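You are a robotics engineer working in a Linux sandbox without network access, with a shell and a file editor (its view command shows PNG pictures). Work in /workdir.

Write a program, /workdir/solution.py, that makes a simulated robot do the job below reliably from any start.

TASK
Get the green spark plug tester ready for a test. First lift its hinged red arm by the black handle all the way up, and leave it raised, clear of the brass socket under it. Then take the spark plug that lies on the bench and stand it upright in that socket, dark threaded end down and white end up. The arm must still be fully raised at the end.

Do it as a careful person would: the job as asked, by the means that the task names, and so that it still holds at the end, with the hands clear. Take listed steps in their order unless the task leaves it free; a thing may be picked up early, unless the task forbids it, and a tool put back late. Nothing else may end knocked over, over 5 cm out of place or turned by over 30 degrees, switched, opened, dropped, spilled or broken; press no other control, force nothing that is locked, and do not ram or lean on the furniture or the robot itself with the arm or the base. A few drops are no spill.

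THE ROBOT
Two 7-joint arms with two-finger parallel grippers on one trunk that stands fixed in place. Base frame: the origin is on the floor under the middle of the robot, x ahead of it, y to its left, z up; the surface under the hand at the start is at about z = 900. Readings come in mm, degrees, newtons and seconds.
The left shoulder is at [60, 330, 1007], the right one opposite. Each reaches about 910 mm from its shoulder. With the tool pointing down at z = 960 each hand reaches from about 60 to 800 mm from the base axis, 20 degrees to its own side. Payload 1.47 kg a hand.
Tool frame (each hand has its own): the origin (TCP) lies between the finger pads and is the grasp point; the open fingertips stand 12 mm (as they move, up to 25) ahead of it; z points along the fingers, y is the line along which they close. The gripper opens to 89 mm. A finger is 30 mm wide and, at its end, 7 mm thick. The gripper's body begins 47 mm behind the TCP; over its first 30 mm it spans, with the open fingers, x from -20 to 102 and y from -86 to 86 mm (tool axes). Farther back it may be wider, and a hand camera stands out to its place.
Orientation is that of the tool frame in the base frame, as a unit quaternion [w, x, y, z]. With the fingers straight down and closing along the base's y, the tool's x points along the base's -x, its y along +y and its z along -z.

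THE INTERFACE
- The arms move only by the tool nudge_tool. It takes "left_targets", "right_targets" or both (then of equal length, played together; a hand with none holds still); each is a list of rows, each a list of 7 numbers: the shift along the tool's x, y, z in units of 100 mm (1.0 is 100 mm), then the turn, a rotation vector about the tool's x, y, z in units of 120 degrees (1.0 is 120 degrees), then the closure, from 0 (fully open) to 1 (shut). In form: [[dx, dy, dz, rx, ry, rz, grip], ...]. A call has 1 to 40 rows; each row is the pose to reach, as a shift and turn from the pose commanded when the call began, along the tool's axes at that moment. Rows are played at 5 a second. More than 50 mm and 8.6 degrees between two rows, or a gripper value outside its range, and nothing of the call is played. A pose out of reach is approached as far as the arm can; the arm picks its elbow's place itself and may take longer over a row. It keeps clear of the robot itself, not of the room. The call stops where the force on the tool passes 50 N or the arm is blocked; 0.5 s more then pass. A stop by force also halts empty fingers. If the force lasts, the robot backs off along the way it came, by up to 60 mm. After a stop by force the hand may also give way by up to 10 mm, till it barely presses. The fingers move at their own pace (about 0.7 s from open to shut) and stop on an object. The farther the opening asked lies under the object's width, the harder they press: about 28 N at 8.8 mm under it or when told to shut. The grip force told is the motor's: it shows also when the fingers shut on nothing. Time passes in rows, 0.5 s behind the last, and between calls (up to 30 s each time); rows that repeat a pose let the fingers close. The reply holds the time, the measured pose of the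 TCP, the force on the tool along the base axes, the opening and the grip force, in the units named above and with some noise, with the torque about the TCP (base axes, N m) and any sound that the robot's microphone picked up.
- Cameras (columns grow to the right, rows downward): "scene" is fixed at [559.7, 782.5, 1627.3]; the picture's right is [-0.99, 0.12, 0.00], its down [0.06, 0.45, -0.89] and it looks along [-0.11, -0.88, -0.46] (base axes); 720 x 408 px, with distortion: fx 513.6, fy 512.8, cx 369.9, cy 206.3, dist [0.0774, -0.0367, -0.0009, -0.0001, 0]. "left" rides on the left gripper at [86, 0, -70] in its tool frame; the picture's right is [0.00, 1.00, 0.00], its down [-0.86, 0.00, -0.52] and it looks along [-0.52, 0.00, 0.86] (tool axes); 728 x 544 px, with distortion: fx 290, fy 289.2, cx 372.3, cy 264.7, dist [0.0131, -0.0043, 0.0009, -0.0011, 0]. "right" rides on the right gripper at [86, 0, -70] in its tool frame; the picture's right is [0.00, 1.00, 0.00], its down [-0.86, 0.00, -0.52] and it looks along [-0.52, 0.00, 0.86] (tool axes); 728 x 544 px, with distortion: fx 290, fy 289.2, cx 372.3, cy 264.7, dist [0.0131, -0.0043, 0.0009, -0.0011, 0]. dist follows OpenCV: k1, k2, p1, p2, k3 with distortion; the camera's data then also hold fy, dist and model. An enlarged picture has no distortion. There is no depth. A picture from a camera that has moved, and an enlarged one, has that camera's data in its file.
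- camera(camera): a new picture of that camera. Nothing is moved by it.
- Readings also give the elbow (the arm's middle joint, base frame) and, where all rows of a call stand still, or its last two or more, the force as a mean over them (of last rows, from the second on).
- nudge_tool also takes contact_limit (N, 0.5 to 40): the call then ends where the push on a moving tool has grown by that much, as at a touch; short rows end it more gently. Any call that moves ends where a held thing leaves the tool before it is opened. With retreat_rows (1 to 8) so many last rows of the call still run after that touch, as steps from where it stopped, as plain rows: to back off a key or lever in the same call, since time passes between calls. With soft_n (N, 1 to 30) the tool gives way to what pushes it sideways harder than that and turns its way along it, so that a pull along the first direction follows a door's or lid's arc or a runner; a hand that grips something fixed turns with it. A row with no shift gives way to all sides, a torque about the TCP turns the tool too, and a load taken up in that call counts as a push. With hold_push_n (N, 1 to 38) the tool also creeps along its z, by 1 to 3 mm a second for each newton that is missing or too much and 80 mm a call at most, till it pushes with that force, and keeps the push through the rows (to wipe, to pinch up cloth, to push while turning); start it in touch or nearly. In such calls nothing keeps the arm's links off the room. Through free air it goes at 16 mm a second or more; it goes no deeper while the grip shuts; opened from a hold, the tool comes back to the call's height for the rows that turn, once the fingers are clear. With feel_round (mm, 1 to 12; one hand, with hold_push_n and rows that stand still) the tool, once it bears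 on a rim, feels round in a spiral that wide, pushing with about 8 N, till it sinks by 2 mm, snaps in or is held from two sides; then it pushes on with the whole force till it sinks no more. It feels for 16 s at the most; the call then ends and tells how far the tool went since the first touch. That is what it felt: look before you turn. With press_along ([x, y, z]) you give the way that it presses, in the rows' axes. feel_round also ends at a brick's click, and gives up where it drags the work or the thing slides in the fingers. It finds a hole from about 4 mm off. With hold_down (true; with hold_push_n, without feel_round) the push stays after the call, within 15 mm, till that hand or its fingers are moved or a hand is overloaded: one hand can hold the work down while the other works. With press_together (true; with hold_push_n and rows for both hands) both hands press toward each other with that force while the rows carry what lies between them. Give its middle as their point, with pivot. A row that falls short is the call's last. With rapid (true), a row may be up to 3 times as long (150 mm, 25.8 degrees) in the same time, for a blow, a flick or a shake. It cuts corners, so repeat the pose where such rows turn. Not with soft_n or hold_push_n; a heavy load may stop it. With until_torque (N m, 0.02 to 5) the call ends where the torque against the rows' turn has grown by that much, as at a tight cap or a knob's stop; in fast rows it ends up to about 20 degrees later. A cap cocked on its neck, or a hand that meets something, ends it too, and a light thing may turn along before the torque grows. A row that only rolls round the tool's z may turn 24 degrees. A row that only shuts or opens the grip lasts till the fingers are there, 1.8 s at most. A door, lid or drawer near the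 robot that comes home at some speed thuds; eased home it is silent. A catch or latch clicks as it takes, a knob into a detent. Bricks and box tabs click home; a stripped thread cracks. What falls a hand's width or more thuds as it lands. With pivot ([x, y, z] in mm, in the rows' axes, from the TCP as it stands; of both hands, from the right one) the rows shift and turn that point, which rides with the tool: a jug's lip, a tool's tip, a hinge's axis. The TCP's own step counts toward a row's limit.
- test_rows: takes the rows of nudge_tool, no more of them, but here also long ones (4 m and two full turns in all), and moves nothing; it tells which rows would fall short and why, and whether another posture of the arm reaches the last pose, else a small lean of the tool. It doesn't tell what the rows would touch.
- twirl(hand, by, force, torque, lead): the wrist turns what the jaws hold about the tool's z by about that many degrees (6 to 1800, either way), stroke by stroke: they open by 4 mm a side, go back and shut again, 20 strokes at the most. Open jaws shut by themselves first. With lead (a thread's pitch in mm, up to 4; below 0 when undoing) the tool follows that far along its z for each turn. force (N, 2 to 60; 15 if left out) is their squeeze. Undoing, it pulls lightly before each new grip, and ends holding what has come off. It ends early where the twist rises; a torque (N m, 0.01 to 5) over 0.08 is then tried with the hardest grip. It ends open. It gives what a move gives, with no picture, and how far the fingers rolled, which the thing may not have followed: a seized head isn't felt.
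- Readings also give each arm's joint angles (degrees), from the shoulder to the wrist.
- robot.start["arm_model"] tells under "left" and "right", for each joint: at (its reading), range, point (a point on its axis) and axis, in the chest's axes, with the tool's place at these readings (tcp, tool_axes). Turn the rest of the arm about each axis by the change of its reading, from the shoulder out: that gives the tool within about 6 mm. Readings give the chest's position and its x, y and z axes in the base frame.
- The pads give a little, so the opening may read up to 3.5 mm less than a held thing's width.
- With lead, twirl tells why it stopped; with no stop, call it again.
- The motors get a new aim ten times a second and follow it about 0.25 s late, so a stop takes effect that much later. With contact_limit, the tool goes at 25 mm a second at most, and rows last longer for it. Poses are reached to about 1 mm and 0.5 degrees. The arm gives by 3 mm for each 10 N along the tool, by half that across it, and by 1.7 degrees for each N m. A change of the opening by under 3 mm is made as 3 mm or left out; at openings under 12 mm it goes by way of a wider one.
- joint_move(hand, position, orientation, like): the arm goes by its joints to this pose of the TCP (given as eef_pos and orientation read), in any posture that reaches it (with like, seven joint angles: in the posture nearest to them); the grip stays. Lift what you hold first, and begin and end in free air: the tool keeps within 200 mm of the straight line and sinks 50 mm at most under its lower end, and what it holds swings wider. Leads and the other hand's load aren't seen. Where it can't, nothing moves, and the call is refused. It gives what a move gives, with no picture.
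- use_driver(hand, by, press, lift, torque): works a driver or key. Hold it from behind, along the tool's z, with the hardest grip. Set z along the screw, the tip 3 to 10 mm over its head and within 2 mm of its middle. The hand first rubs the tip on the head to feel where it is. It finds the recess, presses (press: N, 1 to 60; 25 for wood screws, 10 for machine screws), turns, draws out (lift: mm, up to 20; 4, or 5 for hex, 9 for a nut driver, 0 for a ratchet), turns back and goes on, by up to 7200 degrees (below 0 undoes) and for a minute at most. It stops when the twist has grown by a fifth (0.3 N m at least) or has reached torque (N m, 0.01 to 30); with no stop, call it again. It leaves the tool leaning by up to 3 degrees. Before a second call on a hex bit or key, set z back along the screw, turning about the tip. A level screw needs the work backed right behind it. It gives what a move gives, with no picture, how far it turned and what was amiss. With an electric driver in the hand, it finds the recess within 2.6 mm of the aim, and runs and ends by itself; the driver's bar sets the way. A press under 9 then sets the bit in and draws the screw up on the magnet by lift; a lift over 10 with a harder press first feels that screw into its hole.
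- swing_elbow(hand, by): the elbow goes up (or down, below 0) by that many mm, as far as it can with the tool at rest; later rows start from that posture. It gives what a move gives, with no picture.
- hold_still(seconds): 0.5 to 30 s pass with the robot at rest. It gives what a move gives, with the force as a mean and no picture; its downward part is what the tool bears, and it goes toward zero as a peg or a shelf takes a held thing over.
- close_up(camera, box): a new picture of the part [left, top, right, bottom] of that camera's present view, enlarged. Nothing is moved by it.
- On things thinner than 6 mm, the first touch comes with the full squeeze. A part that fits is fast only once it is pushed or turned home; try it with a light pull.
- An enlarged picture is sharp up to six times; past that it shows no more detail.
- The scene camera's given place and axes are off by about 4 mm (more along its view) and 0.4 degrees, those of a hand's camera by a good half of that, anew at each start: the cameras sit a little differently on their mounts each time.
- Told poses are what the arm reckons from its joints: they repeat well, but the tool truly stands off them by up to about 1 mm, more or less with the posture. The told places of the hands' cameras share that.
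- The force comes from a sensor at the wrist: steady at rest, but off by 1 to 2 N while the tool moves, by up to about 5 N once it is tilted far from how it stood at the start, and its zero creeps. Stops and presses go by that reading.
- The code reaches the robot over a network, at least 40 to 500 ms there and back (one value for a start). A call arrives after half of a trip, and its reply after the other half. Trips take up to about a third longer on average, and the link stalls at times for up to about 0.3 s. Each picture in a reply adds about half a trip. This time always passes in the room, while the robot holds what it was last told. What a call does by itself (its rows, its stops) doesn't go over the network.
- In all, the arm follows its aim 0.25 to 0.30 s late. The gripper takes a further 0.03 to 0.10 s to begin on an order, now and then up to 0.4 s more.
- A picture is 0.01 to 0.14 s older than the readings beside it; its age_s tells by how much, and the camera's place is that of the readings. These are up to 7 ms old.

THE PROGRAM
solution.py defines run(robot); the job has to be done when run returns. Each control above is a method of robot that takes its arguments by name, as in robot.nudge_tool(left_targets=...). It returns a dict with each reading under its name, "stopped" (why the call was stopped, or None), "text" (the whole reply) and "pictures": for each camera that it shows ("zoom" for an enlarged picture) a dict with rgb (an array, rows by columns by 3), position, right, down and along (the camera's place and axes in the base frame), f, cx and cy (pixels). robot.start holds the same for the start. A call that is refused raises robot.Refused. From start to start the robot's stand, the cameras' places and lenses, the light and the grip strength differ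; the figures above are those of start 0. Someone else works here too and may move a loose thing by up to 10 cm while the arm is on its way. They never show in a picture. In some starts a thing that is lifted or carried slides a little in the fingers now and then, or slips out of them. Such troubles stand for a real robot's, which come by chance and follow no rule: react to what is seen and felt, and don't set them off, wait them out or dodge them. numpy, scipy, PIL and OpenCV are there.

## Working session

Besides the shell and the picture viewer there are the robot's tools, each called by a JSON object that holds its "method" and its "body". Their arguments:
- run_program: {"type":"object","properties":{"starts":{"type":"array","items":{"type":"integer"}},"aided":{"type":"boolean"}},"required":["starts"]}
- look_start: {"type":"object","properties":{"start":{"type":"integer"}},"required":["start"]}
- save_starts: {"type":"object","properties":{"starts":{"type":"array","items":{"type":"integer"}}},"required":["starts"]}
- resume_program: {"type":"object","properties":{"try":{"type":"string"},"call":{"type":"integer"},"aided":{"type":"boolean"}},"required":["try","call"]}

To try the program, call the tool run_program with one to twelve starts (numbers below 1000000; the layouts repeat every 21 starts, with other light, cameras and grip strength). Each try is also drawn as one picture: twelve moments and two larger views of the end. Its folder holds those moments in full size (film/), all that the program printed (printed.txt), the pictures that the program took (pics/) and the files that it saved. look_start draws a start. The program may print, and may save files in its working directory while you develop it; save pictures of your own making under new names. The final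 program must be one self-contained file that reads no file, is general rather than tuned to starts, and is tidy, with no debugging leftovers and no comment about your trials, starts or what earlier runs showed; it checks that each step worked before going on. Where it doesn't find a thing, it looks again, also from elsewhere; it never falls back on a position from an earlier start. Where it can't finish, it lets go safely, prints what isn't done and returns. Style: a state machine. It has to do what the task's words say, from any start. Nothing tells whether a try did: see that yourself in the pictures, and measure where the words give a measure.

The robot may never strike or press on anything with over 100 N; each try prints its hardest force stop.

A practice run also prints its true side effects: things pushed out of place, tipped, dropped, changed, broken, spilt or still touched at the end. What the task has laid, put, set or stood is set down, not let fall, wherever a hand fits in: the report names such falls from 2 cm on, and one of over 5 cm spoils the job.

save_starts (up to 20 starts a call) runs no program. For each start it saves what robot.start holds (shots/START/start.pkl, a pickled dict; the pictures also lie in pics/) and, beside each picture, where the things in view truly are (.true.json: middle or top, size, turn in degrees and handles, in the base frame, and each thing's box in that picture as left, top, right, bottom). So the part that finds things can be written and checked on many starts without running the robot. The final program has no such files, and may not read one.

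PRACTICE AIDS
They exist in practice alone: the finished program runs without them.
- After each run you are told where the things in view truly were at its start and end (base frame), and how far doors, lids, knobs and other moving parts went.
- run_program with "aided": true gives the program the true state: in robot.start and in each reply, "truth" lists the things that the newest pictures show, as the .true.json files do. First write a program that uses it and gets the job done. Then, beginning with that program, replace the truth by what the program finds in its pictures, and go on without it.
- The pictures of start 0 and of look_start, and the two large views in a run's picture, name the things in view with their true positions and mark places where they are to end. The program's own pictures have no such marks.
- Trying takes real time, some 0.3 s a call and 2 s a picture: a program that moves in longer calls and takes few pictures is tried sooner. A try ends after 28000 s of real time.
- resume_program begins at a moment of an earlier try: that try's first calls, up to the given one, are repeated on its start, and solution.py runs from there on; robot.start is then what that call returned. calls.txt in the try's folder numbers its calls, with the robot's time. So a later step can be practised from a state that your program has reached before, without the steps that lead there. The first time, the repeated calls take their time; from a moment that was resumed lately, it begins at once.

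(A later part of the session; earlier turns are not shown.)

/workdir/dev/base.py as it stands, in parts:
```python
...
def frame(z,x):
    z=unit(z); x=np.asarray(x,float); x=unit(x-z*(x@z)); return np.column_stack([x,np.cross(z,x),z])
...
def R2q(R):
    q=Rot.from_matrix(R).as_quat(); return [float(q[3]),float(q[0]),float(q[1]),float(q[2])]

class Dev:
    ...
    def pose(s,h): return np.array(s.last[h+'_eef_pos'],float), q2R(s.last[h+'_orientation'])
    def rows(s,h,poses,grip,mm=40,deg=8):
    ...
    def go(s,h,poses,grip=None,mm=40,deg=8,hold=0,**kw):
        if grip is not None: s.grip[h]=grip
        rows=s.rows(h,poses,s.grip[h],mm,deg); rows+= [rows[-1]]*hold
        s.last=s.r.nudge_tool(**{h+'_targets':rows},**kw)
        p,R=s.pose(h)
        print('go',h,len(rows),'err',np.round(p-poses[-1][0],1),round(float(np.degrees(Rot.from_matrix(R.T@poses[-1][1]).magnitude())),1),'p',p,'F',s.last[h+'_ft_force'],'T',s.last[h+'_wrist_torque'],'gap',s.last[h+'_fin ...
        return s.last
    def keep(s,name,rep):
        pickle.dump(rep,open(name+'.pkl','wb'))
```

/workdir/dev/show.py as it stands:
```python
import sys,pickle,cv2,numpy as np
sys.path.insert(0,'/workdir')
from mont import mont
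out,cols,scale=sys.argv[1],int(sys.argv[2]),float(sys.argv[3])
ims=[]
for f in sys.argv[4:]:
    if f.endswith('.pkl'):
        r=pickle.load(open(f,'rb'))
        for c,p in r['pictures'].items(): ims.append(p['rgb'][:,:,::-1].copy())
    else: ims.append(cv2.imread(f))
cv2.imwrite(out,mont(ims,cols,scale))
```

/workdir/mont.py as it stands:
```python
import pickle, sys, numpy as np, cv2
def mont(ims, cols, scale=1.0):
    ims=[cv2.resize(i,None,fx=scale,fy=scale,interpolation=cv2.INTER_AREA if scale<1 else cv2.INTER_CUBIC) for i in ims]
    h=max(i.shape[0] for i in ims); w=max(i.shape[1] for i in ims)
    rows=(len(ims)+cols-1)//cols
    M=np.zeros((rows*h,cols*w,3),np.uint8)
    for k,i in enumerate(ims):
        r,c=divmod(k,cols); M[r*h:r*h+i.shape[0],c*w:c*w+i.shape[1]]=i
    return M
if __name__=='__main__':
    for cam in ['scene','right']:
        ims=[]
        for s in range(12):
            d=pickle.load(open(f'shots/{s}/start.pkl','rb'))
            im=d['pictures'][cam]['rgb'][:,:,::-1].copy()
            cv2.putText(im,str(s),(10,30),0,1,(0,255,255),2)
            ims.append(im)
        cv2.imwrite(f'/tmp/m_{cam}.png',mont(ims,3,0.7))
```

{"method": "run_program", "body": {"starts": [0], "aided": true}}

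```text
start 0: the program ran to its end; ended at 39 s after 35 calls; force stops 0; side effects: plug tester lead was not taken as far as it goes; picture: runs/004_start0/film.png
truly, at the start (base frame, mm): plug lead arm middle [742.0, 0.0, 1108.0], turned to -0.0 degrees (shut 0.0, open 95.0); spark plug middle [350.0, 40.0, 909.0], turned 0.0 degrees; plug tester socket top [720.0, 0.0, 1020.0], turned -90.0 degrees
truly, at the end (base frame, mm): plug lead arm middle [742.0, 0.0, 1108.0], turned to -0.0 degrees (shut 0.0, open 95.0); spark plug middle [350.0, 40.0, 909.0], turned 0.0 degrees; plug tester socket top [720.0, 0.0, 1020.0], turned -90.0 degrees; spark test button middle [647.0, -70.0, 945.0], slid to -0.0 (shut 0.0, open 5.0); plug blast button middle [647.0, 70.0, 945.0], slid to -0.0 (shut 0.0, open 5.0); spanner middle [973.0, -150.0, 1207.0], turned 180.0 degrees; head gasket middle [977.0, 200.0, 1298.0], turned -90.0 degrees; spray can middle [819.0, 193.0, 1558.0], turned -83.0 degrees; spanner middle [973.0, -293.0, 1207.0], turned 180.0 degrees; tail bulb middle [550.0, -200.0, 925.0], turned 0.0 degrees; tank sealer tin middle [823.0, 316.0, 1500.0], turned -83.0 degrees; bulb tester dial middle [656.0, -310.0, 955.0], turned to 0.0 degrees (shut 0.0, open 120.0)
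truly, parts that move: plug lead arm turns from 0 (shut) to 95 (open) degrees: -0 at the start, -0 to 47.1 on the way, -0 at the end; spark test button slides from 0 (shut) to 5 (open) mm: -0 at the start, -0 to -0 on the way, -0 at the end; plug blast button slides from 0 (shut) to 5 (open) mm: -0 at the start, -0 to -0 on the way, -0 at the end; bulb tester dial turns from 0 (shut) to 120 (open) degrees: 0 at the start, 0 to 0 on the way, 0 at the end; bulb test button slides from 0 (shut) to 5 (open) mm: -0 at the start, -0 to -0 on the way, -0 at the end
 10 err [-34.1  -0.4  -8.3] 0.4 p [ 7.5190e+02 -4.0000e-01  1.2382e+03] F [-0.6, -0.1, 1.3] T [-0.11, 0.18, 0.0] gap 35.5 0.1 q [44.8, 54.7, -10.1, 29.2, 105.3, -40.1, -99.8] stop None pics []
: [257.0, -147.0, 1134.2]
right hand out of reach, approached as far as the arm can: row 1 (row 1: the arm is stretched; short by 4.0 mm and 0.0 degrees)
right joints allow a turn about the tool's z of: [280.0, -80.0]
 0]]
go right 12 err [-45.3  -0.5  -8.8] 0.6 p [ 7.5270e+02 -5.0000e-01  1.2382e+03] F [-0.7, 0.1, 1.2] T [-0.12, 0.18, -0.02] gap 35.5 0.0 q [44.4, 54.9, -9.2, 28.8, 104.7, -40.2, -99.9] stop None pics []
: [258.1, -146.8, 1133.1]
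right hand out of reach, approached as far as the arm can: row 1 (row 1: the arm is stretched; short by 4.0 mm and 0.0 degrees)
right joints allow a turn about the tool's z of: [280.0, -80.0]
 0]]
go right 13 err [-51.6  -0.9  -9. ] 0.6 p [ 7.5360e+02 -9.0000e-01  1.2378e+03] F [-0.8, 0.0, 1.2] T [-0.11, 0.16, 0.01] gap 35.5 0.0 q [44.3, 55.0, -8.9, 28.7, 104.4, -40.1, -99.9] stop None pics []
: [259.1, -148.0, 1133.0]
right hand out of reach, approached as far as the arm can: row 1 (row 1: the arm is stretched; short by 4.0 mm and 0.0 degrees)
right joints allow a turn about the tool's z of: [280.0, -80.0]
 0]]
go right 14 err [-56.5  -0.8  -8.7] 0.6 p [ 7.5350e+02 -8.0000e-01  1.2378e+03] F [-0.8, 0.0, 1.2] T [-0.11, 0.16, 0.0] gap 35.5 0.0 q [44.3, 55.0, -8.9, 28.7, 104.4, -40.1, -99.9] stop None pics []
: [259.1, -148.0, 1133.0]
right hand out of reach, approached as far as the arm can: row 1 (row 1: the arm is stretched; short by 4.0 mm and 0.0 degrees)
right joints allow a turn about the tool's z of: [280.0, -80.0]
 0]]
go right 15 err [-60.1  -0.9  -8.2] 0.7 p [ 7.5470e+02 -9.0000e-01  1.2378e+03] F [-1.0, 0.1, 1.3] T [-0.11, 0.17, 0.01] gap 35.5 0.1 q [44.0, 55.0, -8.3, 28.6, 103.9, -40.0, -99.9] stop None pics []
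: [259.1, -147.9, 1132.1]
right hand out of reach, approached as far as the arm can: row 1 (row 1: the arm is stretched; short by 4.0 mm and 0.0 degrees)
right joints allow a turn about the tool's z of: [280.0, -80.0]
 0]]
[-0.0]
go right 5 err [-53.9  -1.7  -8.5] 0.9 p [ 756.1   -1.7 1238. ] F [-0.6, -0.1, 1.4] T [-0.12, 0.19, 0.0] gap 75.6 0.1 q [43.1, 55.9, -5.8, 26.6, 102.9, -40.4, -101.3] stop None pics []
go right 2 err [-0.7  0.1  0.4] 0.2 p [7.0130e+02 1.0000e-01 1.2469e+03] F [-0.7, -0.2, 1.4] T [-0.1, 0.19, 0.03] gap 75.6 0.1 q [54.5, 36.4, -15.2, 64.8, 87.7, -41.6, -74.7] stop None pics []
[-0.0]
```

```bash
cd /workdir; head -c 5500 runs/004_start0/printed.txt; python3 dev/show.py /tmp/a.png 2 0.8 runs/004_start0/[a-f].pkl
```

```text
go right 23 err [ 0.6 -0.4  0. ] 0.3 p [ 5.606e+02 -4.000e-01  1.149e+03] F [-0.7, -0.4, 1.2] T [-0.11, 0.16, 0.06] gap 88.7 0.0 q [87.2, 23.8, -36.2, 113.3, 70.8, -55.4, -36.4] stop None pics []
go right 8 err [ 0.  -0.4 -0.2] 0.2 p [ 6.6000e+02 -4.0000e-01  1.1088e+03] F [-0.7, 0.0, 1.2] T [-0.11, 0.16, 0.01] gap 76.0 0.0 q [73.7, 39.4, -36.0, 99.7, 65.3, -46.0, -27.2] stop None pics []
go right 4 err [-0.5  0.4  0.6] 0.2 p [6.5950e+02 4.0000e-01 1.1096e+03] F [-0.1, 1.8, 2.4] T [-0.23, 0.17, -0.51] gap 48.1 28.0 q [73.8, 39.0, -35.9, 99.8, 65.6, -45.5, -27.7] stop None pics []
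go right 5 err [-0.7  0.6 -1.1] 0.2 p [6.5980e+02 6.0000e-01 1.1199e+03] F [-1.3, 2.5, 0.6] T [-0.17, 0.28, -0.37] gap 48.1 27.5 q [74.0, 38.1, -36.2, 99.2, 66.1, -44.9, -29.4] stop None pics []
go right 5 err [-0.4  0.5  0.1] 0.5 p [6.6170e+02 5.0000e-01 1.1331e+03] F [-4.1, 2.3, 0.8] T [-0.3, 0.23, -0.15] gap 48.1 28.1 q [74.2, 37.3, -36.7, 97.7, 67.4, -43.9, -31.9] stop None pics []
go right 7 err [0.3 0.6 1. ] 0.2 p [6.6860e+02 6.0000e-01 1.1572e+03] F [-2.9, 2.4, 0.9] T [-0.34, 0.23, 0.6] gap 48.1 27.9 q [73.9, 36.7, -37.5, 93.4, 71.6, -41.3, -38.2] stop None pics []
go right 7 err [ 0.1  0.6 -1.4] 0.3 p [6.7860e+02 6.0000e-01 1.1766e+03] F [-1.2, 3.2, 0.3] T [-0.25, 0.25, 0.78] gap 48.1 28.0 q [72.8, 37.3, -37.9, 88.2, 76.0, -39.0, -44.4] stop None pics []
go right 10 err [ 0.7  0.6 -2.3] 0.3 p [7.0110e+02 6.0000e-01 1.2043e+03] F [1.2, 6.5, -1.0] T [0.09, 0.18, 0.28] gap 48.1 27.4 q [68.5, 39.4, -37.0, 77.1, 85.2, -34.9, -56.3] stop None pics []
[47.1]
go right 4 err [-0.  -3.7  2.9] 1.0 p [ 700.4   -3.7 1209.5] F [-0.6, -0.2, 1.4] T [-0.11, 0.2, 0.03] gap 75.6 0.0 q [68.2, 39.7, -37.1, 76.0, 86.4, -35.8, -57.3] stop None pics []
[-0.0]
go right 4 err [-0.3  0.1 -0.2] 0.4 p [7.0010e+02 1.0000e-01 1.2064e+03] F [-0.7, -0.2, 1.5] T [-0.11, 0.22, 0.02] gap 35.5 0.0 q [68.9, 39.3, -37.5, 77.9, 83.7, -35.1, -54.7] stop None pics []
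go right 7 err [-0.5 -0.4  0.3] 0.4 p [ 7.1830e+02 -4.0000e-01  1.2223e+03] F [-0.6, 0.0, 1.3] T [-0.11, 0.18, -0.01] gap 35.5 0.0 q [62.9, 42.0, -33.5, 65.8, 94.3, -33.8, -68.4] stop None pics []
: [190.0, -140.0, 1194.9]
right joints allow a turn about the tool's z of: [290.0, -100.0]
 0]]
go right 7 err [0.8 0.4 0.2] 0.2 p [7.4050e+02 4.0000e-01 1.2343e+03] F [-0.6, 0.1, 1.5] T [-0.1, 0.19, -0.01] gap 35.5 0.0 q [52.2, 48.0, -22.5, 45.8, 104.9, -36.4, -88.0] stop None pics []
: [229.2, -145.1, 1167.1]
right joints allow a turn about the tool's z of: [290.0, -90.0]
 0]]
go right 7 err [-11.1  -0.1  -4. ] 0.4 p [ 7.5120e+02 -1.0000e-01  1.2383e+03] F [-0.6, 0.0, 1.2] T [-0.11, 0.16, -0.01] gap 35.5 0.1 q [45.1, 54.5, -10.6, 29.7, 105.7, -40.1, -99.6] stop None pics []
: [256.1, -147.0, 1135.2]
right hand out of reach, approached as far as the arm can: row 4 (row 4: the arm is stretched; short by 7.0 mm and 0.0 degrees)
right joints allow a turn about the tool's z of: [280.0, -80.0]
 0]]
go right 10 err [-34.1  -0.4  -8.3] 0.4 p [ 7.5190e+02 -4.0000e-01  1.2382e+03] F [-0.6, -0.1, 1.3] T [-0.11, 0.18, 0.0] gap 35.5 0.1 q [44.8, 54.7, -10.1, 29.2, 105.3, -40.1, -99.8] stop None pics []
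: [257.0, -147.0, 1134.2]
right hand out of reach, approached as far as the arm can: row 1 (row 1: the arm is stretched; short by 4.0 mm and 0.0 degrees)
right joints allow a turn about the tool's z of: [280.0, -80.0]
 0]]
go right 12 err [-45.3  -0.5  -8.8] 0.6 p [ 7.5270e+02 -5.0000e-01  1.2382e+03] F [-0.7, 0.1, 1.2] T [-0.12, 0.18, -0.02] gap 35.5 0.0 q [44.4, 54.9, -9.2, 28.8, 104.7, -40.2, -99.9] stop None pics []
: [258.1, -146.8, 1133.1]
right hand out of reach, approached as far as the arm can: row 1 (row 1: the arm is stretched; short by 4.0 mm and 0.0 degrees)
right joints allow a turn about the tool's z of: [280.0, -80.0]
 0]]
go right 13 err [-51.6  -0.9  -9. ] 0.6 p [ 7.5360e+02 -9.0000e-01  1.2378e+03] F [-0.8, 0.0, 1.2] T [-0.11, 0.16, 0.01] gap 35.5 0.0 q [44.3, 55.0, -8.9, 28.7, 104.4, -40.1, -99.9] stop None pics []
: [259.1, -148.0, 1133.0]
right hand out of reach, approached as far as the arm can: row 1 (row 1: the arm is stretched; short by 4.0 mm and 0.0 degrees)
right joints allow a turn about the tool's z of: [280.0, -80.0]
 0]]
go right 14 err [-56.5  -0.8  -8.7] 0.6 p [ 7.5350e+02 -8.0000e-01  1.2378e+03] F [-0.8, 0.0, 1.2] T [-0.11, 0.16, 0.0] gap 35.5 0.0 q [44.3, 55.0, -8.9, 28.7, 104.4, -40.1, -99.9] stop None pics []
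: [259.1, -148.0, 1133.0]
right hand out of reach, approached as far as the arm can: row 1 (row 1: the arm is stretched; short by 4.0 mm and 0.0 degrees)
right joints allow a turn about the tool's z of: [280.0, -80.0]
 0]]
go right 15 err [-60.1  -0.9  -8.2] 0.7 p [ 7.5470e+02 -9.0000e-01  1.2378e+03] F [-1.0, 0.1, 1.3] T [-0.11, 0.17, 0.01] gap 35.5 0.1 q [44.0, 55.0, -8.3, 28.6, 103.9, -40.0, -99.9] stop None pics []
: [259.1, -147.9, 1132.1]
right hand out of reach, approached as far as the arm can: row 1 (row 1: the arm is stretched; short by 4.0 mm and 0.0 degrees)
right joints allow a turn about the tool's z of: [280.0, -80.0]
 0]]
[-0.0]
go right 5 err [-53.9  -1.7  -8.5] 0.9 p [ 756.1   -1.7 1238. ] F [-0.6, -0.1, 1.4] T [-0.12, 0.19, 0.0] gap 75.6 0.1 q [43.1, 55.9, -5.8, 26.6, 102.9, -40.4, -101.3] stop None pics []
go right 2 err [-0.7  0.1  0.4] 0.2 p [7.0130e+02 1.0000e-01 1.2469e+03] F [-0.7, -0.2, 1.4] T [-0.1, 0.19, 0.03] gap 75.6 0.1 q [54.5, 36.4, -15.2, 64.8, 87.7, -41.6, -74.7] stop None pics []
[-0.0]
```

View /tmp/a.png

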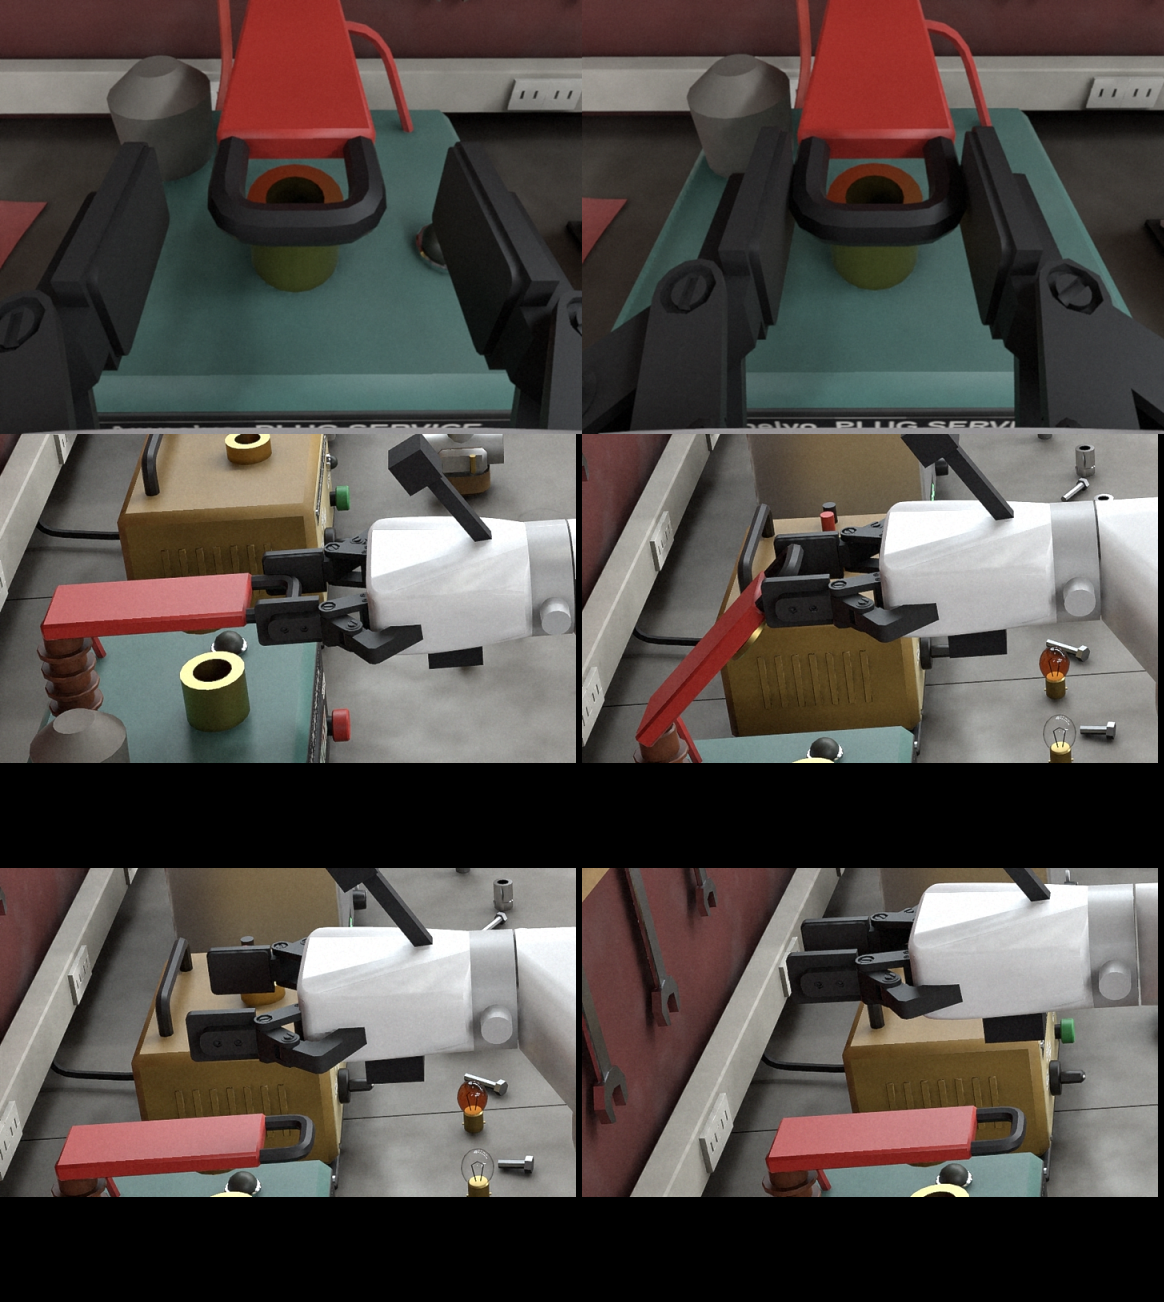

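```bash
cd /workdir/dev; cat > t2.py <<'E'
from base import *; from kin import Kin
st=pickle.load(open('../shots/1/start.pkl','rb'))
K=Kin(st,'right')
np.set_printoptions(precision=0,suppress=True,linewidth=200)
rng=np.random.default_rng(0)
piv=np.array([860,0,1109])
def P(a,r=138,back=14,yaw=0,pit=0):
    t=np.radians(a); z=np.array([np.cos(np.radians(pit))*np.cos(np.radians(yaw)),np.cos(np.radians(pit))*np.sin(np.radians(yaw)),np.sin(np.radians(pit))])
    return piv+r*np.array([-np.cos(t),0,np.sin(t)])-back*z, frame(z,[0,0,1])
for yaw,pit in ((0,15),(0,5),(10,5),(20,0)):
    sols=[]
    for i in range(60):
        q0=rng.uniform([-90,-100,-175,10,-175,-90,-175],[90,100,175,90,175,90,175])
        q,e,ea=K.ik(*P(96,yaw=yaw,pit=pit),q0,it=150)
        if e<0.3 and ea<0.2 and q[1]>0 and q[3]>20:
            Pn=K.fk(q)[2]; sols.append((q,Pn[3],Pn[4],np.linalg.norm(Pn[4]-Pn[0])))
    print('yaw,pit',yaw,pit)
    sols.sort(key=lambda s:s[0][2])
    last=None
    for s in sols:
        if last is None or np.abs(s[0]-last).max()>20: print('  ',*s[:3],round(s[3])); last=s[0]
E
python3 t2.py
```

```text
yaw,pit 0 15
   [  26.   94. -175.   32.  111.   25.   54.] [ 327. -203. 1041.] [ 634.  -62. 1136.] 647
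   [  38.   87. -126.   33.   61.   11.   56.] [ 316. -184. 1051.] [ 634.  -63. 1137.] 646
   [  42.   84. -111.   37.   38.    6.   63.] [ 308. -175. 1058.] [ 631.  -68. 1145.] 644
   [ 45.  78. -99.  41.   5.   2.  83.] [ 299. -167. 1077.] [ 625.  -75. 1169.] 641
   [ 43.  68. -79.  35. -47.   8. 113.] [ 297. -182. 1109.] [ 615.  -70. 1208.] 645
   [ 38.  62. -53.  31. -77.  15. 120.] [ 301. -195. 1117.] [ 613.  -66. 1215.] 647
   [  17.   56.   25.   36. -137.   35.  112.] [ 311. -228. 1131.] [ 615.  -71. 1206.] 645
   [  11.   59.   46.   38. -150.   39.  106.] [ 318. -242. 1126.] [ 617.  -73. 1199.] 643
   [   4.   72.   85.   41. -175.   44.   90.] [ 336. -260. 1095.] [ 623.  -76. 1179.] 641
   [ 19.  94. 160.  35. 131.  33.  59.] [ 333. -216. 1037.] [ 633.  -65. 1141.] 645
yaw,pit 0 5
   [  42.   80. -106.   32.   59.   15.   38.] [ 307. -178. 1073.] [ 620.  -46. 1164.] 647
   [ 44.  70. -80.  38.  14.   8.  55.] [ 295. -172. 1098.] [ 618.  -62. 1180.] 643
   [ 43.  65. -68.  38. -15.   8.  72.] [ 294. -181. 1115.] [ 617.  -72. 1200.] 643
   [ 38.  60. -51.  34. -43.  12.  84.] [ 299. -196. 1124.] [ 615.  -76. 1216.] 646
   [ 26.  57.  -6.  29. -88.  23.  91.] [ 308. -214. 1123.] [ 615.  -76. 1225.] 648
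   [  15.   58.   38.   32. -123.   34.   88.] [ 314. -229. 1125.] [ 615.  -76. 1221.] 647
   [   7.   66.   76.   36. -150.   43.   79.] [ 325. -246. 1112.] [ 616.  -75. 1209.] 645
   [  9.  84. 123.  39. 175.  47.  60.] [ 337. -241. 1068.] [ 618.  -66. 1186.] 643
yaw,pit 10 5
   [ 41.  77. -90.  30.  81.   6.   3.] [ 311. -184. 1072.] [ 626.  -48. 1148.] 648
   [ 41.  72. -72.  32.  59.   1.   7.] [ 307. -181. 1081.] [ 627.  -53. 1148.] 647
   [ 40.  63. -57.  42.   6.  -6.  43.] [ 298. -187. 1114.] [ 632.  -95. 1168.] 639
   [ 32.  58. -44.  34. -51.  -1.  87.] [ 308. -218. 1128.] [ 632. -120. 1220.] 646
   [ 20.  56.   0.  29. -95.  10.  93.] [ 316. -236. 1125.] [ 631. -120. 1228.] 648
   [   9.   58.   41.   33. -125.   20.   89.] [ 321. -252. 1127.] [ 632. -120. 1222.] 646
   [   0.   72.   92.   40. -156.   33.   70.] [ 338. -277. 1098.] [ 633. -115. 1198.] 641
   [   4.   86.  124.   43. -175.   37.   53.] [ 346. -268. 1058.] [ 633. -104. 1178.] 639
   [  9.  91. 140.  43. 175.  37.  44.] [ 345. -252. 1041.] [ 632.  -96. 1169.] 639
yaw,pit 20 0
   [  32.   94. -158.   42.  164.   35.   -8.] [ 322. -192. 1035.] [ 626.  -79. 1171.] 640
   [ 39.  67. -61.  29.  93.   9. -38.] [ 305. -188. 1098.] [ 613.  -45. 1187.] 648
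   [ 36.  62. -35.  31.  67.   3. -37.] [ 304. -192. 1107.] [ 614.  -47. 1185.] 647
   [ 29.  56. -11.  40.  26.  -5. -16.] [ 303. -208. 1128.] [ 622.  -69. 1173.] 642
   [ 16.  57.   6.  33. -53.  -1.  48.] [ 322. -249. 1122.] [ 649. -142. 1195.] 646
   [ 11.  60.  27.  30. -76.   5.  53.] [ 328. -254. 1112.] [ 650. -146. 1200.] 648
   [  7.  63.  50.  29. -97.  10.  53.] [ 331. -259. 1107.] [ 650. -146. 1201.] 648
   [   6.   90.  139.   41. -161.   34.   26.] [ 347. -263. 1049.] [ 641. -120. 1178.] 641
```

```bash
cd /workdir/dev; cat > t3.py <<'E'
from base import *; from kin import Kin
st=pickle.load(open('../shots/1/start.pkl','rb'))
K=Kin(st,'right')
np.set_printoptions(precision=0,suppress=True,linewidth=200)
piv=np.array([860,0,1109])
def P(a,r=138,back=14,yaw=0,pit=0):
    t=np.radians(a); z=np.array([np.cos(np.radians(pit))*np.cos(np.radians(yaw)),np.cos(np.radians(pit))*np.sin(np.radians(yaw)),np.sin(np.radians(pit))])
    return piv+r*np.array([-np.cos(t),0,np.sin(t)])-back*z, frame(z,[0,0,1])
for p0,p1 in ((0,12),(12,12),(-20,12)):
  for qe in ([42,84,-111,37,38,6,63],[45,78,-99,41,5,2,83],[43,68,-79,35,-47,8,113],[17,56,25,36,-137,35,112],[4,72,85,41,-175,44,90],[19,94,160,35,131,33,59]):
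    q=np.array(qe,float); print('pitch',p0,p1)
    for a in np.linspace(96,0,25):
        q,e,ea=K.ik(*P(a,pit=p0+(p1-p0)*a/96),q)
        if a in (96,48,0): Pn=K.fk(q)[2]; print('   ',a,q,round(e,1),Pn[3],Pn[4])
E
python3 t3.py
```

```text
pitch 0 12
    96.0 [  43.   81. -104.   37.   39.    7.   56.] 0.0 [ 306. -173. 1066.] [ 628.  -63. 1150.]
    48.0 [ 78.  67. -83.  86.  41. -12.  26.] 0.0 [ 167.  -73. 1113.] [ 515.  -33. 1116.]
    0.0 [ 88.  67. -77. 102.  43. -18.  25.] 0.0 [ 118.  -57. 1111.] [ 461.  -32. 1040.]
pitch 0 12
    96.0 [ 45.  74. -91.  41.   3.   3.  77.] 0.0 [ 296. -168. 1087.] [ 623.  -74. 1175.]
    48.0 [ 79.  68. -92.  90.  -1. -12.  70.] 0.0 [ 162.  -74. 1119.] [ 511.  -71. 1158.]
    0.0 [ 90.  73. -90. 107.   1. -17.  72.] 0.0 [ 111.  -50. 1094.] [ 461.  -72. 1085.]
pitch 0 12
    96.0 [ 42.  65. -72.  36. -45.   8. 104.] 0.0 [ 297. -185. 1114.] [ 615.  -74. 1210.]
    48.0 [  77.   67. -100.   82.  -58.  -11.  128.] 0.0 [ 168.  -80. 1128.] [ 503.  -60. 1231.]
    0.0 [  87.   81. -106.   99.  -54.  -20.  134.] 0.0 [ 124.  -45. 1066.] [ 461.  -55. 1162.]
pitch 0 12
    96.0 [  17.   56.   27.   35. -132.   33.  106.] 0.0 [ 311. -229. 1130.] [ 615.  -73. 1212.]
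    48.0 [  12.   26.   26.   83. -129.   45.  121.] 0.0 [ 222. -273. 1250.] [ 504.  -65. 1223.]
    0.0 [  12.   22.   27.  100. -129.   50.  130.] 0.0 [ 205. -275. 1261.] [ 461.  -58. 1158.]
pitch 0 12
    96.0 [   4.   71.   86.   40. -170.   44.   85.] 0.0 [ 334. -259. 1097.] [ 621.  -76. 1186.]
    48.0 [ -20.   65.   93.   89. -160.   70.   89.] 0.0 [ 326. -372. 1134.] [ 508.  -76. 1183.]
    0.0 [ -26.   67.   91.  106. -159.   79.   96.] 0.0 [ 326. -400. 1120.] [ 461.  -76. 1116.]
pitch 0 12
    96.0 [ 20.  94. 162.  36. 135.  35.  53.] 0.0 [ 332. -214. 1038.] [ 629.  -61. 1148.]
    48.0 [ 10. 118. 150.  88. 152.  65.  39.] 0.1 [ 331. -255.  909.] [ 514.  -48. 1126.]
    0.0 [-12. 118. 121. 106. 163.  81.  55.] 0.0 [ 335. -341.  894.] [ 461.  -62. 1065.]
pitch 12 12
    96.0 [  43.   81. -104.   37.   39.    7.   56.] 0.0 [ 306. -173. 1066.] [ 628.  -63. 1150.]
    48.0 [ 77.  75. -88.  85.  43. -15.  33.] 0.0 [ 176.  -66. 1081.] [ 526.  -41. 1095.]
    0.0 [ 86.  84. -84. 100.  51. -23.  35.] 0.0 [ 131.  -42. 1030.] [480. -43. 994.]
pitch 12 12
    96.0 [ 45.  74. -91.  41.   3.   3.  77.] 0.0 [ 296. -168. 1087.] [ 623.  -74. 1175.]
    48.0 [ 78.  78. -98.  90.   4. -15.  76.] 0.0 [ 171.  -62. 1075.] [ 516.  -74. 1139.]
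    0.0 [ 88.  94. -98. 107.  13. -19.  81.] 0.0 [124. -39. 994.] [ 469.  -75. 1044.]
pitch 12 12
    96.0 [ 42.  65. -72.  36. -45.   8. 104.] 0.0 [ 297. -185. 1114.] [ 615.  -74. 1210.]
    48.0 [  75.   82. -113.   83.  -53.  -16.  141.] 0.0 [ 182.  -65. 1069.] [ 500.  -48. 1215.]
    0.0 [  83.  104. -118.  102.  -44.  -21.  148.] 0.0 [141. -47. 959.] [ 454.  -40. 1118.]
pitch 12 12
    96.0 [  17.   56.   27.   35. -132.   33.  106.] 0.0 [ 311. -229. 1130.] [ 615.  -73. 1212.]
    48.0 [  13.   27.   25.   85. -137.   50.  129.] 0.0 [ 224. -268. 1247.] [ 503.  -59. 1204.]
    0.0 [  15.   25.   24.  103. -142.   64.  140.] 0.0 [ 216. -264. 1252.] [ 455.  -48. 1112.]
pitch 12 12
    96.0 [   4.   71.   86.   40. -170.   44.   85.] 0.0 [ 334. -259. 1097.] [ 621.  -76. 1186.]
    48.0 [ -20.   66.   90.   90. -168.   70.   94.] 0.0 [ 328. -373. 1128.] [ 512.  -76. 1162.]
    0.0 [ -25.   69.   85.  107. -175.   82.  103.] 0.0 [ 331. -397. 1110.] [ 463.  -74. 1071.]
pitch 12 12
    96.0 [ 20.  94. 162.  36. 135.  35.  53.] 0.0 [ 332. -214. 1038.] [ 629.  -61. 1148.]
    48.0 [  5. 118. 144.  88. 149.  60.  46.] 0.0 [ 334. -274.  907.] [ 524.  -55. 1106.]
    0.0 [-16. 118. 114. 105. 151.  73.  64.] 0.0 [ 331. -360.  888.] [ 474.  -68. 1022.]
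pitch -20 12
    96.0 [  43.   81. -104.   37.   39.    7.   56.] 0.0 [ 306. -173. 1066.] [ 628.  -63. 1150.]
    48.0 [ 80.  59. -80.  84.  40.  -1.  18.] 0.0 [ 157.  -87. 1149.] [ 503.  -24. 1158.]
    0.0 [ 90.  53. -77.  98.  40.   5.  14.] 0.0 [ 111.  -89. 1174.] [ 452.  -19. 1129.]
pitch -20 12
    96.0 [ 45.  74. -91.  41.   3.   3.  77.] 0.0 [ 296. -168. 1087.] [ 623.  -74. 1175.]
    48.0 [ 79.  52. -81.  87.  -8.  -4.  59.] 0.0 [ 156. -107. 1179.] [ 505.  -65. 1191.]
    0.0 [ 87.  42. -74. 101. -11.   2.  54.] 0.0 [ 121. -125. 1214.] [ 462.  -62. 1157.]
pitch -20 12
    96.0 [ 42.  65. -72.  36. -45.   8. 104.] 0.0 [ 297. -185. 1114.] [ 615.  -74. 1210.]
    48.0 [ 75.  43. -74.  81. -58.   2.  99.] 0.0 [ 165. -139. 1210.] [ 508.  -75. 1242.]
    0.0 [ 78.  31. -62.  96. -55.   9.  87.] 0.0 [ 141. -170. 1244.] [ 476.  -76. 1195.]
pitch -20 12
    96.0 [  17.   56.   27.   35. -132.   33.  106.] 0.0 [ 311. -229. 1130.] [ 615.  -73. 1212.]
    48.0 [   8.   26.   30.   80. -112.   39.  105.] 0.0 [ 224. -279. 1250.] [ 509.  -73. 1249.]
    0.0 [  5.  22.  32.  93. -97.  38.  99.] 0.0 [ 207. -288. 1262.] [ 481.  -75. 1209.]
pitch -20 12
    96.0 [   4.   71.   86.   40. -170.   44.   85.] 0.0 [ 334. -259. 1097.] [ 621.  -76. 1186.]
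    48.0 [ -19.   64.   96.   85. -147.   70.   81.] 0.0 [ 324. -365. 1140.] [ 507.  -75. 1217.]
    0.0 [ -23.   67.   98.   97. -135.   79.   81.] 0.0 [ 325. -388. 1128.] [ 473.  -75. 1187.]
pitch -20 12
    96.0 [ 20.  94. 162.  36. 135.  35.  53.] 0.0 [ 332. -214. 1038.] [ 629.  -61. 1148.]
    48.0 [ 27. 118. 170.  85. 148.  70.  25.] 0.0 [ 309. -194.  917.] [ 503.  -32. 1161.]
    0.0 [  4. 118. 141. 101. 172.  97.  39.] 0.0 [ 335. -276.  906.] [ 457.  -48. 1143.]
```

```bash
cd /workdir/dev; cat > p3.py <<'E'
def zoom(d,cam,P,half,name):
    robot=d.r
    pic=robot.camera(camera=cam)['pictures'][cam]
    v=P-pic['position']; u=pic['cx']+pic['f']*(v@pic['right'])/(v@pic['along']); w=pic['cy']+pic['f']*(v@pic['down'])/(v@pic['along'])
    H,W=pic['rgb'].shape[:2]
    r=robot.close_up(camera=cam,box=[int(max(0,u-half)),int(max(0,w-half*.75)),int(min(W,u+half)),int(min(H,w+half*.75))])
    d.keep(name,r); return r
def ang(r):
    return [t['now'] for t in r.get('truth',[]) if t['name']=='plug lead arm']
def run(robot):
    d=Dev(robot)
    T={t['name']:t for t in robot.start['truth']}
    piv=np.array(T['plug lead arm']['pivot'])
    def P(a,r=139,back=13,yaw=0):
        pit=-10+22*a/95
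        t=np.radians(a); z=np.array([np.cos(np.radians(pit))*np.cos(np.radians(yaw)),np.cos(np.radians(pit))*np.sin(np.radians(yaw)),np.sin(np.radians(pit))])
        return piv+r*np.array([-np.cos(t),0,np.sin(t)])-back*z, frame(z,[0,0,1])
    p,R=P(0)
    d.last=robot.joint_move(hand='right',position=[float(v) for v in p+[-100,0,40]],orientation=R2q(R),like=[8,10,30,110,-110,45,110])
    print(d.last['text'])
    d.go('right',[(p,R)],mm=15,grip=0.15)
    print(robot.test_rows(right_targets=d.rows('right',[P(a) for a in np.linspace(0,97,30)],0.15)))
    d.go('right',[(p,R)],grip=0.6,hold=3)
    for a in (10,20,30,45,55,65,75,85,90,93,95,97,99):
        r=d.go('right',[P(a)],mm=5,hold=2)
        print(r['text'].split('chest')[0].split('right_elbow')[1], r['text'].split('chest axes')[1][55:])
        if a>=85: print(a,ang(robot.camera(camera='scene')))
    print(ang(zoom(d,'scene',p+[80,0,80],80,'a')))
    print(ang(zoom(d,'right',P(95)[0],200,'b')))
    d.go('right',[d.pose('right')],grip=0.15,hold=3)
    d.go('right',[P(95,back=120)])
    print(ang(zoom(d,'right',piv+[0,0,50],200,'c')))
    print(ang(zoom(d,'scene',p+[80,0,80],80,'d')))
E
cat base.py p3.py > ../solution.py
```

```text
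(no output)
```

{"method": "run_program", "body": {"starts": [1], "aided": true}}

```text
start 1: the program ran to its end; ended at 45 s after 33 calls; force stops 1, the hardest at 55 N; side effects: none; picture: runs/005_start1/film.png
truly, at the start (base frame, mm): plug lead arm middle [792.0, 0.0, 1108.0], turned to -0.0 degrees (shut 0.0, open 95.0); spark plug middle [400.0, 40.0, 909.0], turned 0.0 degrees; plug tester socket top [770.0, 0.0, 1020.0], turned -90.0 degrees
truly, at the end (base frame, mm): plug lead arm middle [865.0, 0.0, 1177.0], turned to 95.0 degrees (shut 0.0, open 95.0); spark plug middle [400.0, 40.0, 909.0], turned 0.0 degrees; plug tester socket top [770.0, 0.0, 1020.0], turned -90.0 degrees; spark test button middle [697.0, -70.0, 945.0], slid to -0.0 (shut 0.0, open 5.0); plug blast button middle [697.0, 70.0, 945.0], slid to -0.0 (shut 0.0, open 5.0); spanner middle [1023.0, -150.0, 1207.0], turned 180.0 degrees; head gasket middle [1027.0, 200.0, 1298.0], turned -90.0 degrees; tail bulb middle [600.0, -200.0, 925.0], turned 0.0 degrees; spanner middle [1023.0, -293.0, 1207.0], turned 180.0 degrees; bulb tester dial middle [706.0, -310.0, 955.0], turned to 0.0 degrees (shut 0.0, open 120.0); spray can middle [869.0, 193.0, 1558.0], turned -83.0 degrees; bolt middle [566.0, -241.0, 906.0], turned -16.0 degrees; red bench rag middle [822.0, 313.0, 901.0], its own corners [[729.0, 224.0, 901.0], [906.0, 219.0, 902.0], [913.0, 396.0, 901.0], [736.0, 402.0, 901.0]], 100% lying open; amber bulb middle [600.0, -310.0, 925.0], turned 0.0 degrees
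truly, parts that move: plug lead arm turns from 0 (shut) to 95 (open) degrees: -0 at the start, -0 to 95 on the way, 95 at the end; plug blast button slides from 0 (shut) to 5 (open) mm: -0 at the start, -0 to -0 on the way, -0 at the end; spark test button slides from 0 (shut) to 5 (open) mm: -0 at the start, -0 to -0 on the way, -0 at the end; bulb tester dial turns from 0 (shut) to 120 (open) degrees: 0 at the start, 0 to 0 on the way, 0 at the end; bulb test button slides from 0 (shut) to 5 (open) mm: -0 at the start, -0 to -0 on the way, -0 at the end
ight joints allow a turn about the tool's z of: [60.0, -290.0]
 .0001, 1.0]]
85 [91.9]
go right 5 err [-3.5  0.4 -5.3] 1.2 p [8.4370e+02 4.0000e-01 1.2403e+03] F [-15.9, -8.5, -20.3] T [0.11, 0.62, -0.34] gap 48.1 28.2 q [21.3, 47.2, 11.8, 46.6, -122.1, 33.0, 111.6] stop None pics []
: [289.0, -229.1, 1168.0]
right joints allow a turn about the tool's z of: [70.0, -290.0]
 1.0]]
90 [95.0]
go right 5 err [-10.    0.3   7.3] 1.5 p [8.4450e+02 3.0000e-01 1.2525e+03] F [0.4, -2.4, 0.6] T [0.13, 0.17, 0.01] gap 48.1 28.0 q [21.8, 48.2, 11.4, 43.8, -120.8, 33.0, 109.6] stop stopped in row 4 (right hand): the force on the tool passed its limit at 55 N (the readings are from after the stop); the commanded pose is now the measured one pics []
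: [291.0, -227.0, 1164.1]
right joints allow a turn about the tool's z of: [70.0, -290.0]
 , 0.0, 1.0]]
stops so far: 1, the hardest at 55 N
stopped in row 4 (right hand): the force on the tool passed its limit at 55 N (the readings are from after the stop); the commanded pose is now the measured one
93 [92.0]
go right 6 err [-6.4  0.4  6.2] 1.3 p [8.530e+02 4.000e-01 1.251e+03] F [-24.5, -8.8, 2.4] T [0.05, -0.13, -0.52] gap 48.1 27.5 q [22.2, 52.6, 10.7, 37.7, -123.4, 31.8, 111.3] stop None pics []
: [301.0, -221.1, 1143.8]
right joints allow a turn about the tool's z of: [70.0, -290.0]
 004, 1.0]]
stops so far: 1, the hardest at 55 N
95 [95.0]
go right 5 err [-0.1  0.1  6.1] 0.5 p [8.6410e+02 1.0000e-01 1.2503e+03] F [-26.0, -7.3, 7.1] T [-0.03, -0.09, -0.25] gap 47.6 28.3 q [21.1, 64.7, 21.7, 18.8, -122.3, 27.5, 97.8] stop None pics []
: [320.0, -209.2, 1088.2]
right joints allow a turn about the tool's z of: [80.0, -270.0]
 .0003, 1.0]]
stops so far: 1, the hardest at 55 N
97 [95.0]
go right 4 err [-3.9  0.   6.1] 0.8 p [ 865.2    0.  1249.5] F [-21.3, -1.0, 17.2] T [-0.05, -0.23, -0.12] gap 47.6 27.9 q [19.0, 65.7, 35.7, 19.6, -135.5, 30.0, 97.5] stop None pics []
: [319.1, -208.1, 1089.1]
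right joints allow a turn about the tool's z of: [90.0, -260.0]
 .0001, 1.0]]
stops so far: 1, the hardest at 55 N
99 [95.0]
[95.0]
[95.0]
go right 4 err [ 1.   0.7 -0.2] 0.7 p [8.6620e+02 7.0000e-01 1.2493e+03] F [0.5, 0.8, 0.5] T [0.02, 0.04, -0.13] gap 75.1 0.1 q [18.1, 65.7, 41.1, 21.0, -139.7, 32.0, 96.6] stop None pics []
go right 3 err [  9.3  -0.7 -25.6] 2.1 p [ 7.6400e+02 -7.0000e-01  1.1969e+03] F [0.4, 0.6, 0.2] T [0.02, 0.01, -0.1] gap 75.1 0.1 q [17.3, 27.6, 18.5, 83.3, -135.1, 46.4, 128.8] stop None pics []
[95.0]
[95.0]
```

```bash
cd /workdir; grep -E "^go|^\{|^[0-9]+ \[" runs/005_start1/printed.txt | cut -c1-260 | head -16; python3 dev/show.py /tmp/a.png 2 0.9 runs/005_start1/[a-d].pkl
```

```text
go right 8 err [ 0.3 -0.3  0.5] 0.2 p [ 7.0850e+02 -3.0000e-01  1.1118e+03] F [0.2, 0.5, 0.1] T [-0.02, 0.01, -0.08] gap 75.9 0.0 q [21.9, 19.6, 13.1, 96.0, -111.8, 37.6, 118.4] stop None pics []
{'stopped': None, 'text': 'every row is in reach', 'every row is in reach': '', 'truth': [{'name': 'plug lead arm', 'centre': [792.0, 0.0, 1108.0], 'handles': [[712.0, 0.0, 1109.0]], 'moves': 'turns', 'axis': [0.0, 1.0, 0.0], 'pivot': [860.0, 0.0, 1109.0], 'no
go right 4 err [-0.1  0.2  0.5] 0.1 p [7.0810e+02 2.0000e-01 1.1118e+03] F [1.8, 0.7, 0.2] T [0.12, -0.04, 0.19] gap 48.1 28.0 q [21.9, 19.6, 13.1, 96.1, -111.9, 37.7, 118.4] stop None pics []
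go right 7 err [0.1 0.3 0.1] 0.2 p [7.103e+02 3.000e-01 1.135e+03] F [0.0, 1.7, -1.0] T [-0.14, 0.01, -0.88] gap 48.1 27.9 q [22.0, 18.8, 13.0, 94.9, -112.7, 37.9, 118.3] stop None pics []
go right 7 err [ 0.3  0.2 -0.7] 0.2 p [7.1670e+02 2.0000e-01 1.1571e+03] F [-0.8, 1.3, -1.2] T [-0.06, 0.11, -0.36] gap 48.1 28.1 q [22.0, 19.0, 12.9, 92.7, -114.2, 38.2, 118.4] stop None pics []
go right 7 err [ 0.8  0.2 -0.8] 0.0 p [7.2740e+02 2.0000e-01 1.1784e+03] F [1.8, 2.9, -2.7] T [0.12, 0.15, -0.55] gap 48.1 27.4 q [21.8, 20.2, 12.7, 89.2, -114.9, 37.9, 117.3] stop None pics []
go right 10 err [ 0.3 -0.1 -3.1] 0.6 p [ 7.4900e+02 -1.0000e-01  1.2041e+03] F [3.5, 4.3, -5.5] T [0.01, 0.22, -0.49] gap 48.1 28.1 q [21.4, 23.4, 12.3, 82.7, -116.6, 36.8, 116.2] stop None pics []
go right 8 err [ 0.4  0.2 -3.7] 0.7 p [7.6770e+02 2.0000e-01 1.2185e+03] F [4.7, 2.8, -8.8] T [0.06, 0.24, 0.12] gap 48.1 27.6 q [21.2, 26.7, 11.9, 77.0, -118.4, 36.0, 116.0] stop None pics []
go right 8 err [ 0.3  0.2 -3.8] 0.5 p [7.886e+02 2.000e-01 1.230e+03] F [3.4, 2.6, -12.8] T [-0.06, 0.53, 0.02] gap 48.1 27.6 q [21.3, 31.3, 11.7, 70.0, -119.8, 35.9, 115.5] stop None pics []
go right 8 err [ 1.   0.  -3.9] 0.0 p [ 812.1    0.  1237.7] F [3.6, 3.4, -17.7] T [0.02, 0.49, -0.44] gap 48.1 28.4 q [21.1, 36.8, 11.3, 61.8, -122.4, 34.6, 115.7] stop None pics []
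go right 7 err [ 1.9  0.  -5. ] 0.5 p [ 837.     0.  1240.3] F [1.0, -2.1, -16.7] T [0.04, 0.37, 0.47] gap 48.1 27.6 q [21.0, 44.3, 11.5, 50.8, -122.7, 32.9, 113.2] stop None pics []
85 [91.9]
go right 5 err [-3.5  0.4 -5.3] 1.2 p [8.4370e+02 4.0000e-01 1.2403e+03] F [-15.9, -8.5, -20.3] T [0.11, 0.62, -0.34] gap 48.1 28.2 q [21.3, 47.2, 11.8, 46.6, -122.1, 33.0, 111.6] stop None pics []
90 [95.0]
go right 5 err [-10.    0.3   7.3] 1.5 p [8.4450e+02 3.0000e-01 1.2525e+03] F [0.4, -2.4, 0.6] T [0.13, 0.17, 0.01] gap 48.1 28.0 q [21.8, 48.2, 11.4, 43.8, -120.8, 33.0, 109.6] stop stopped in row 4 (right hand): the force on the tool passed its limit at 55 N
93 [92.0]
```

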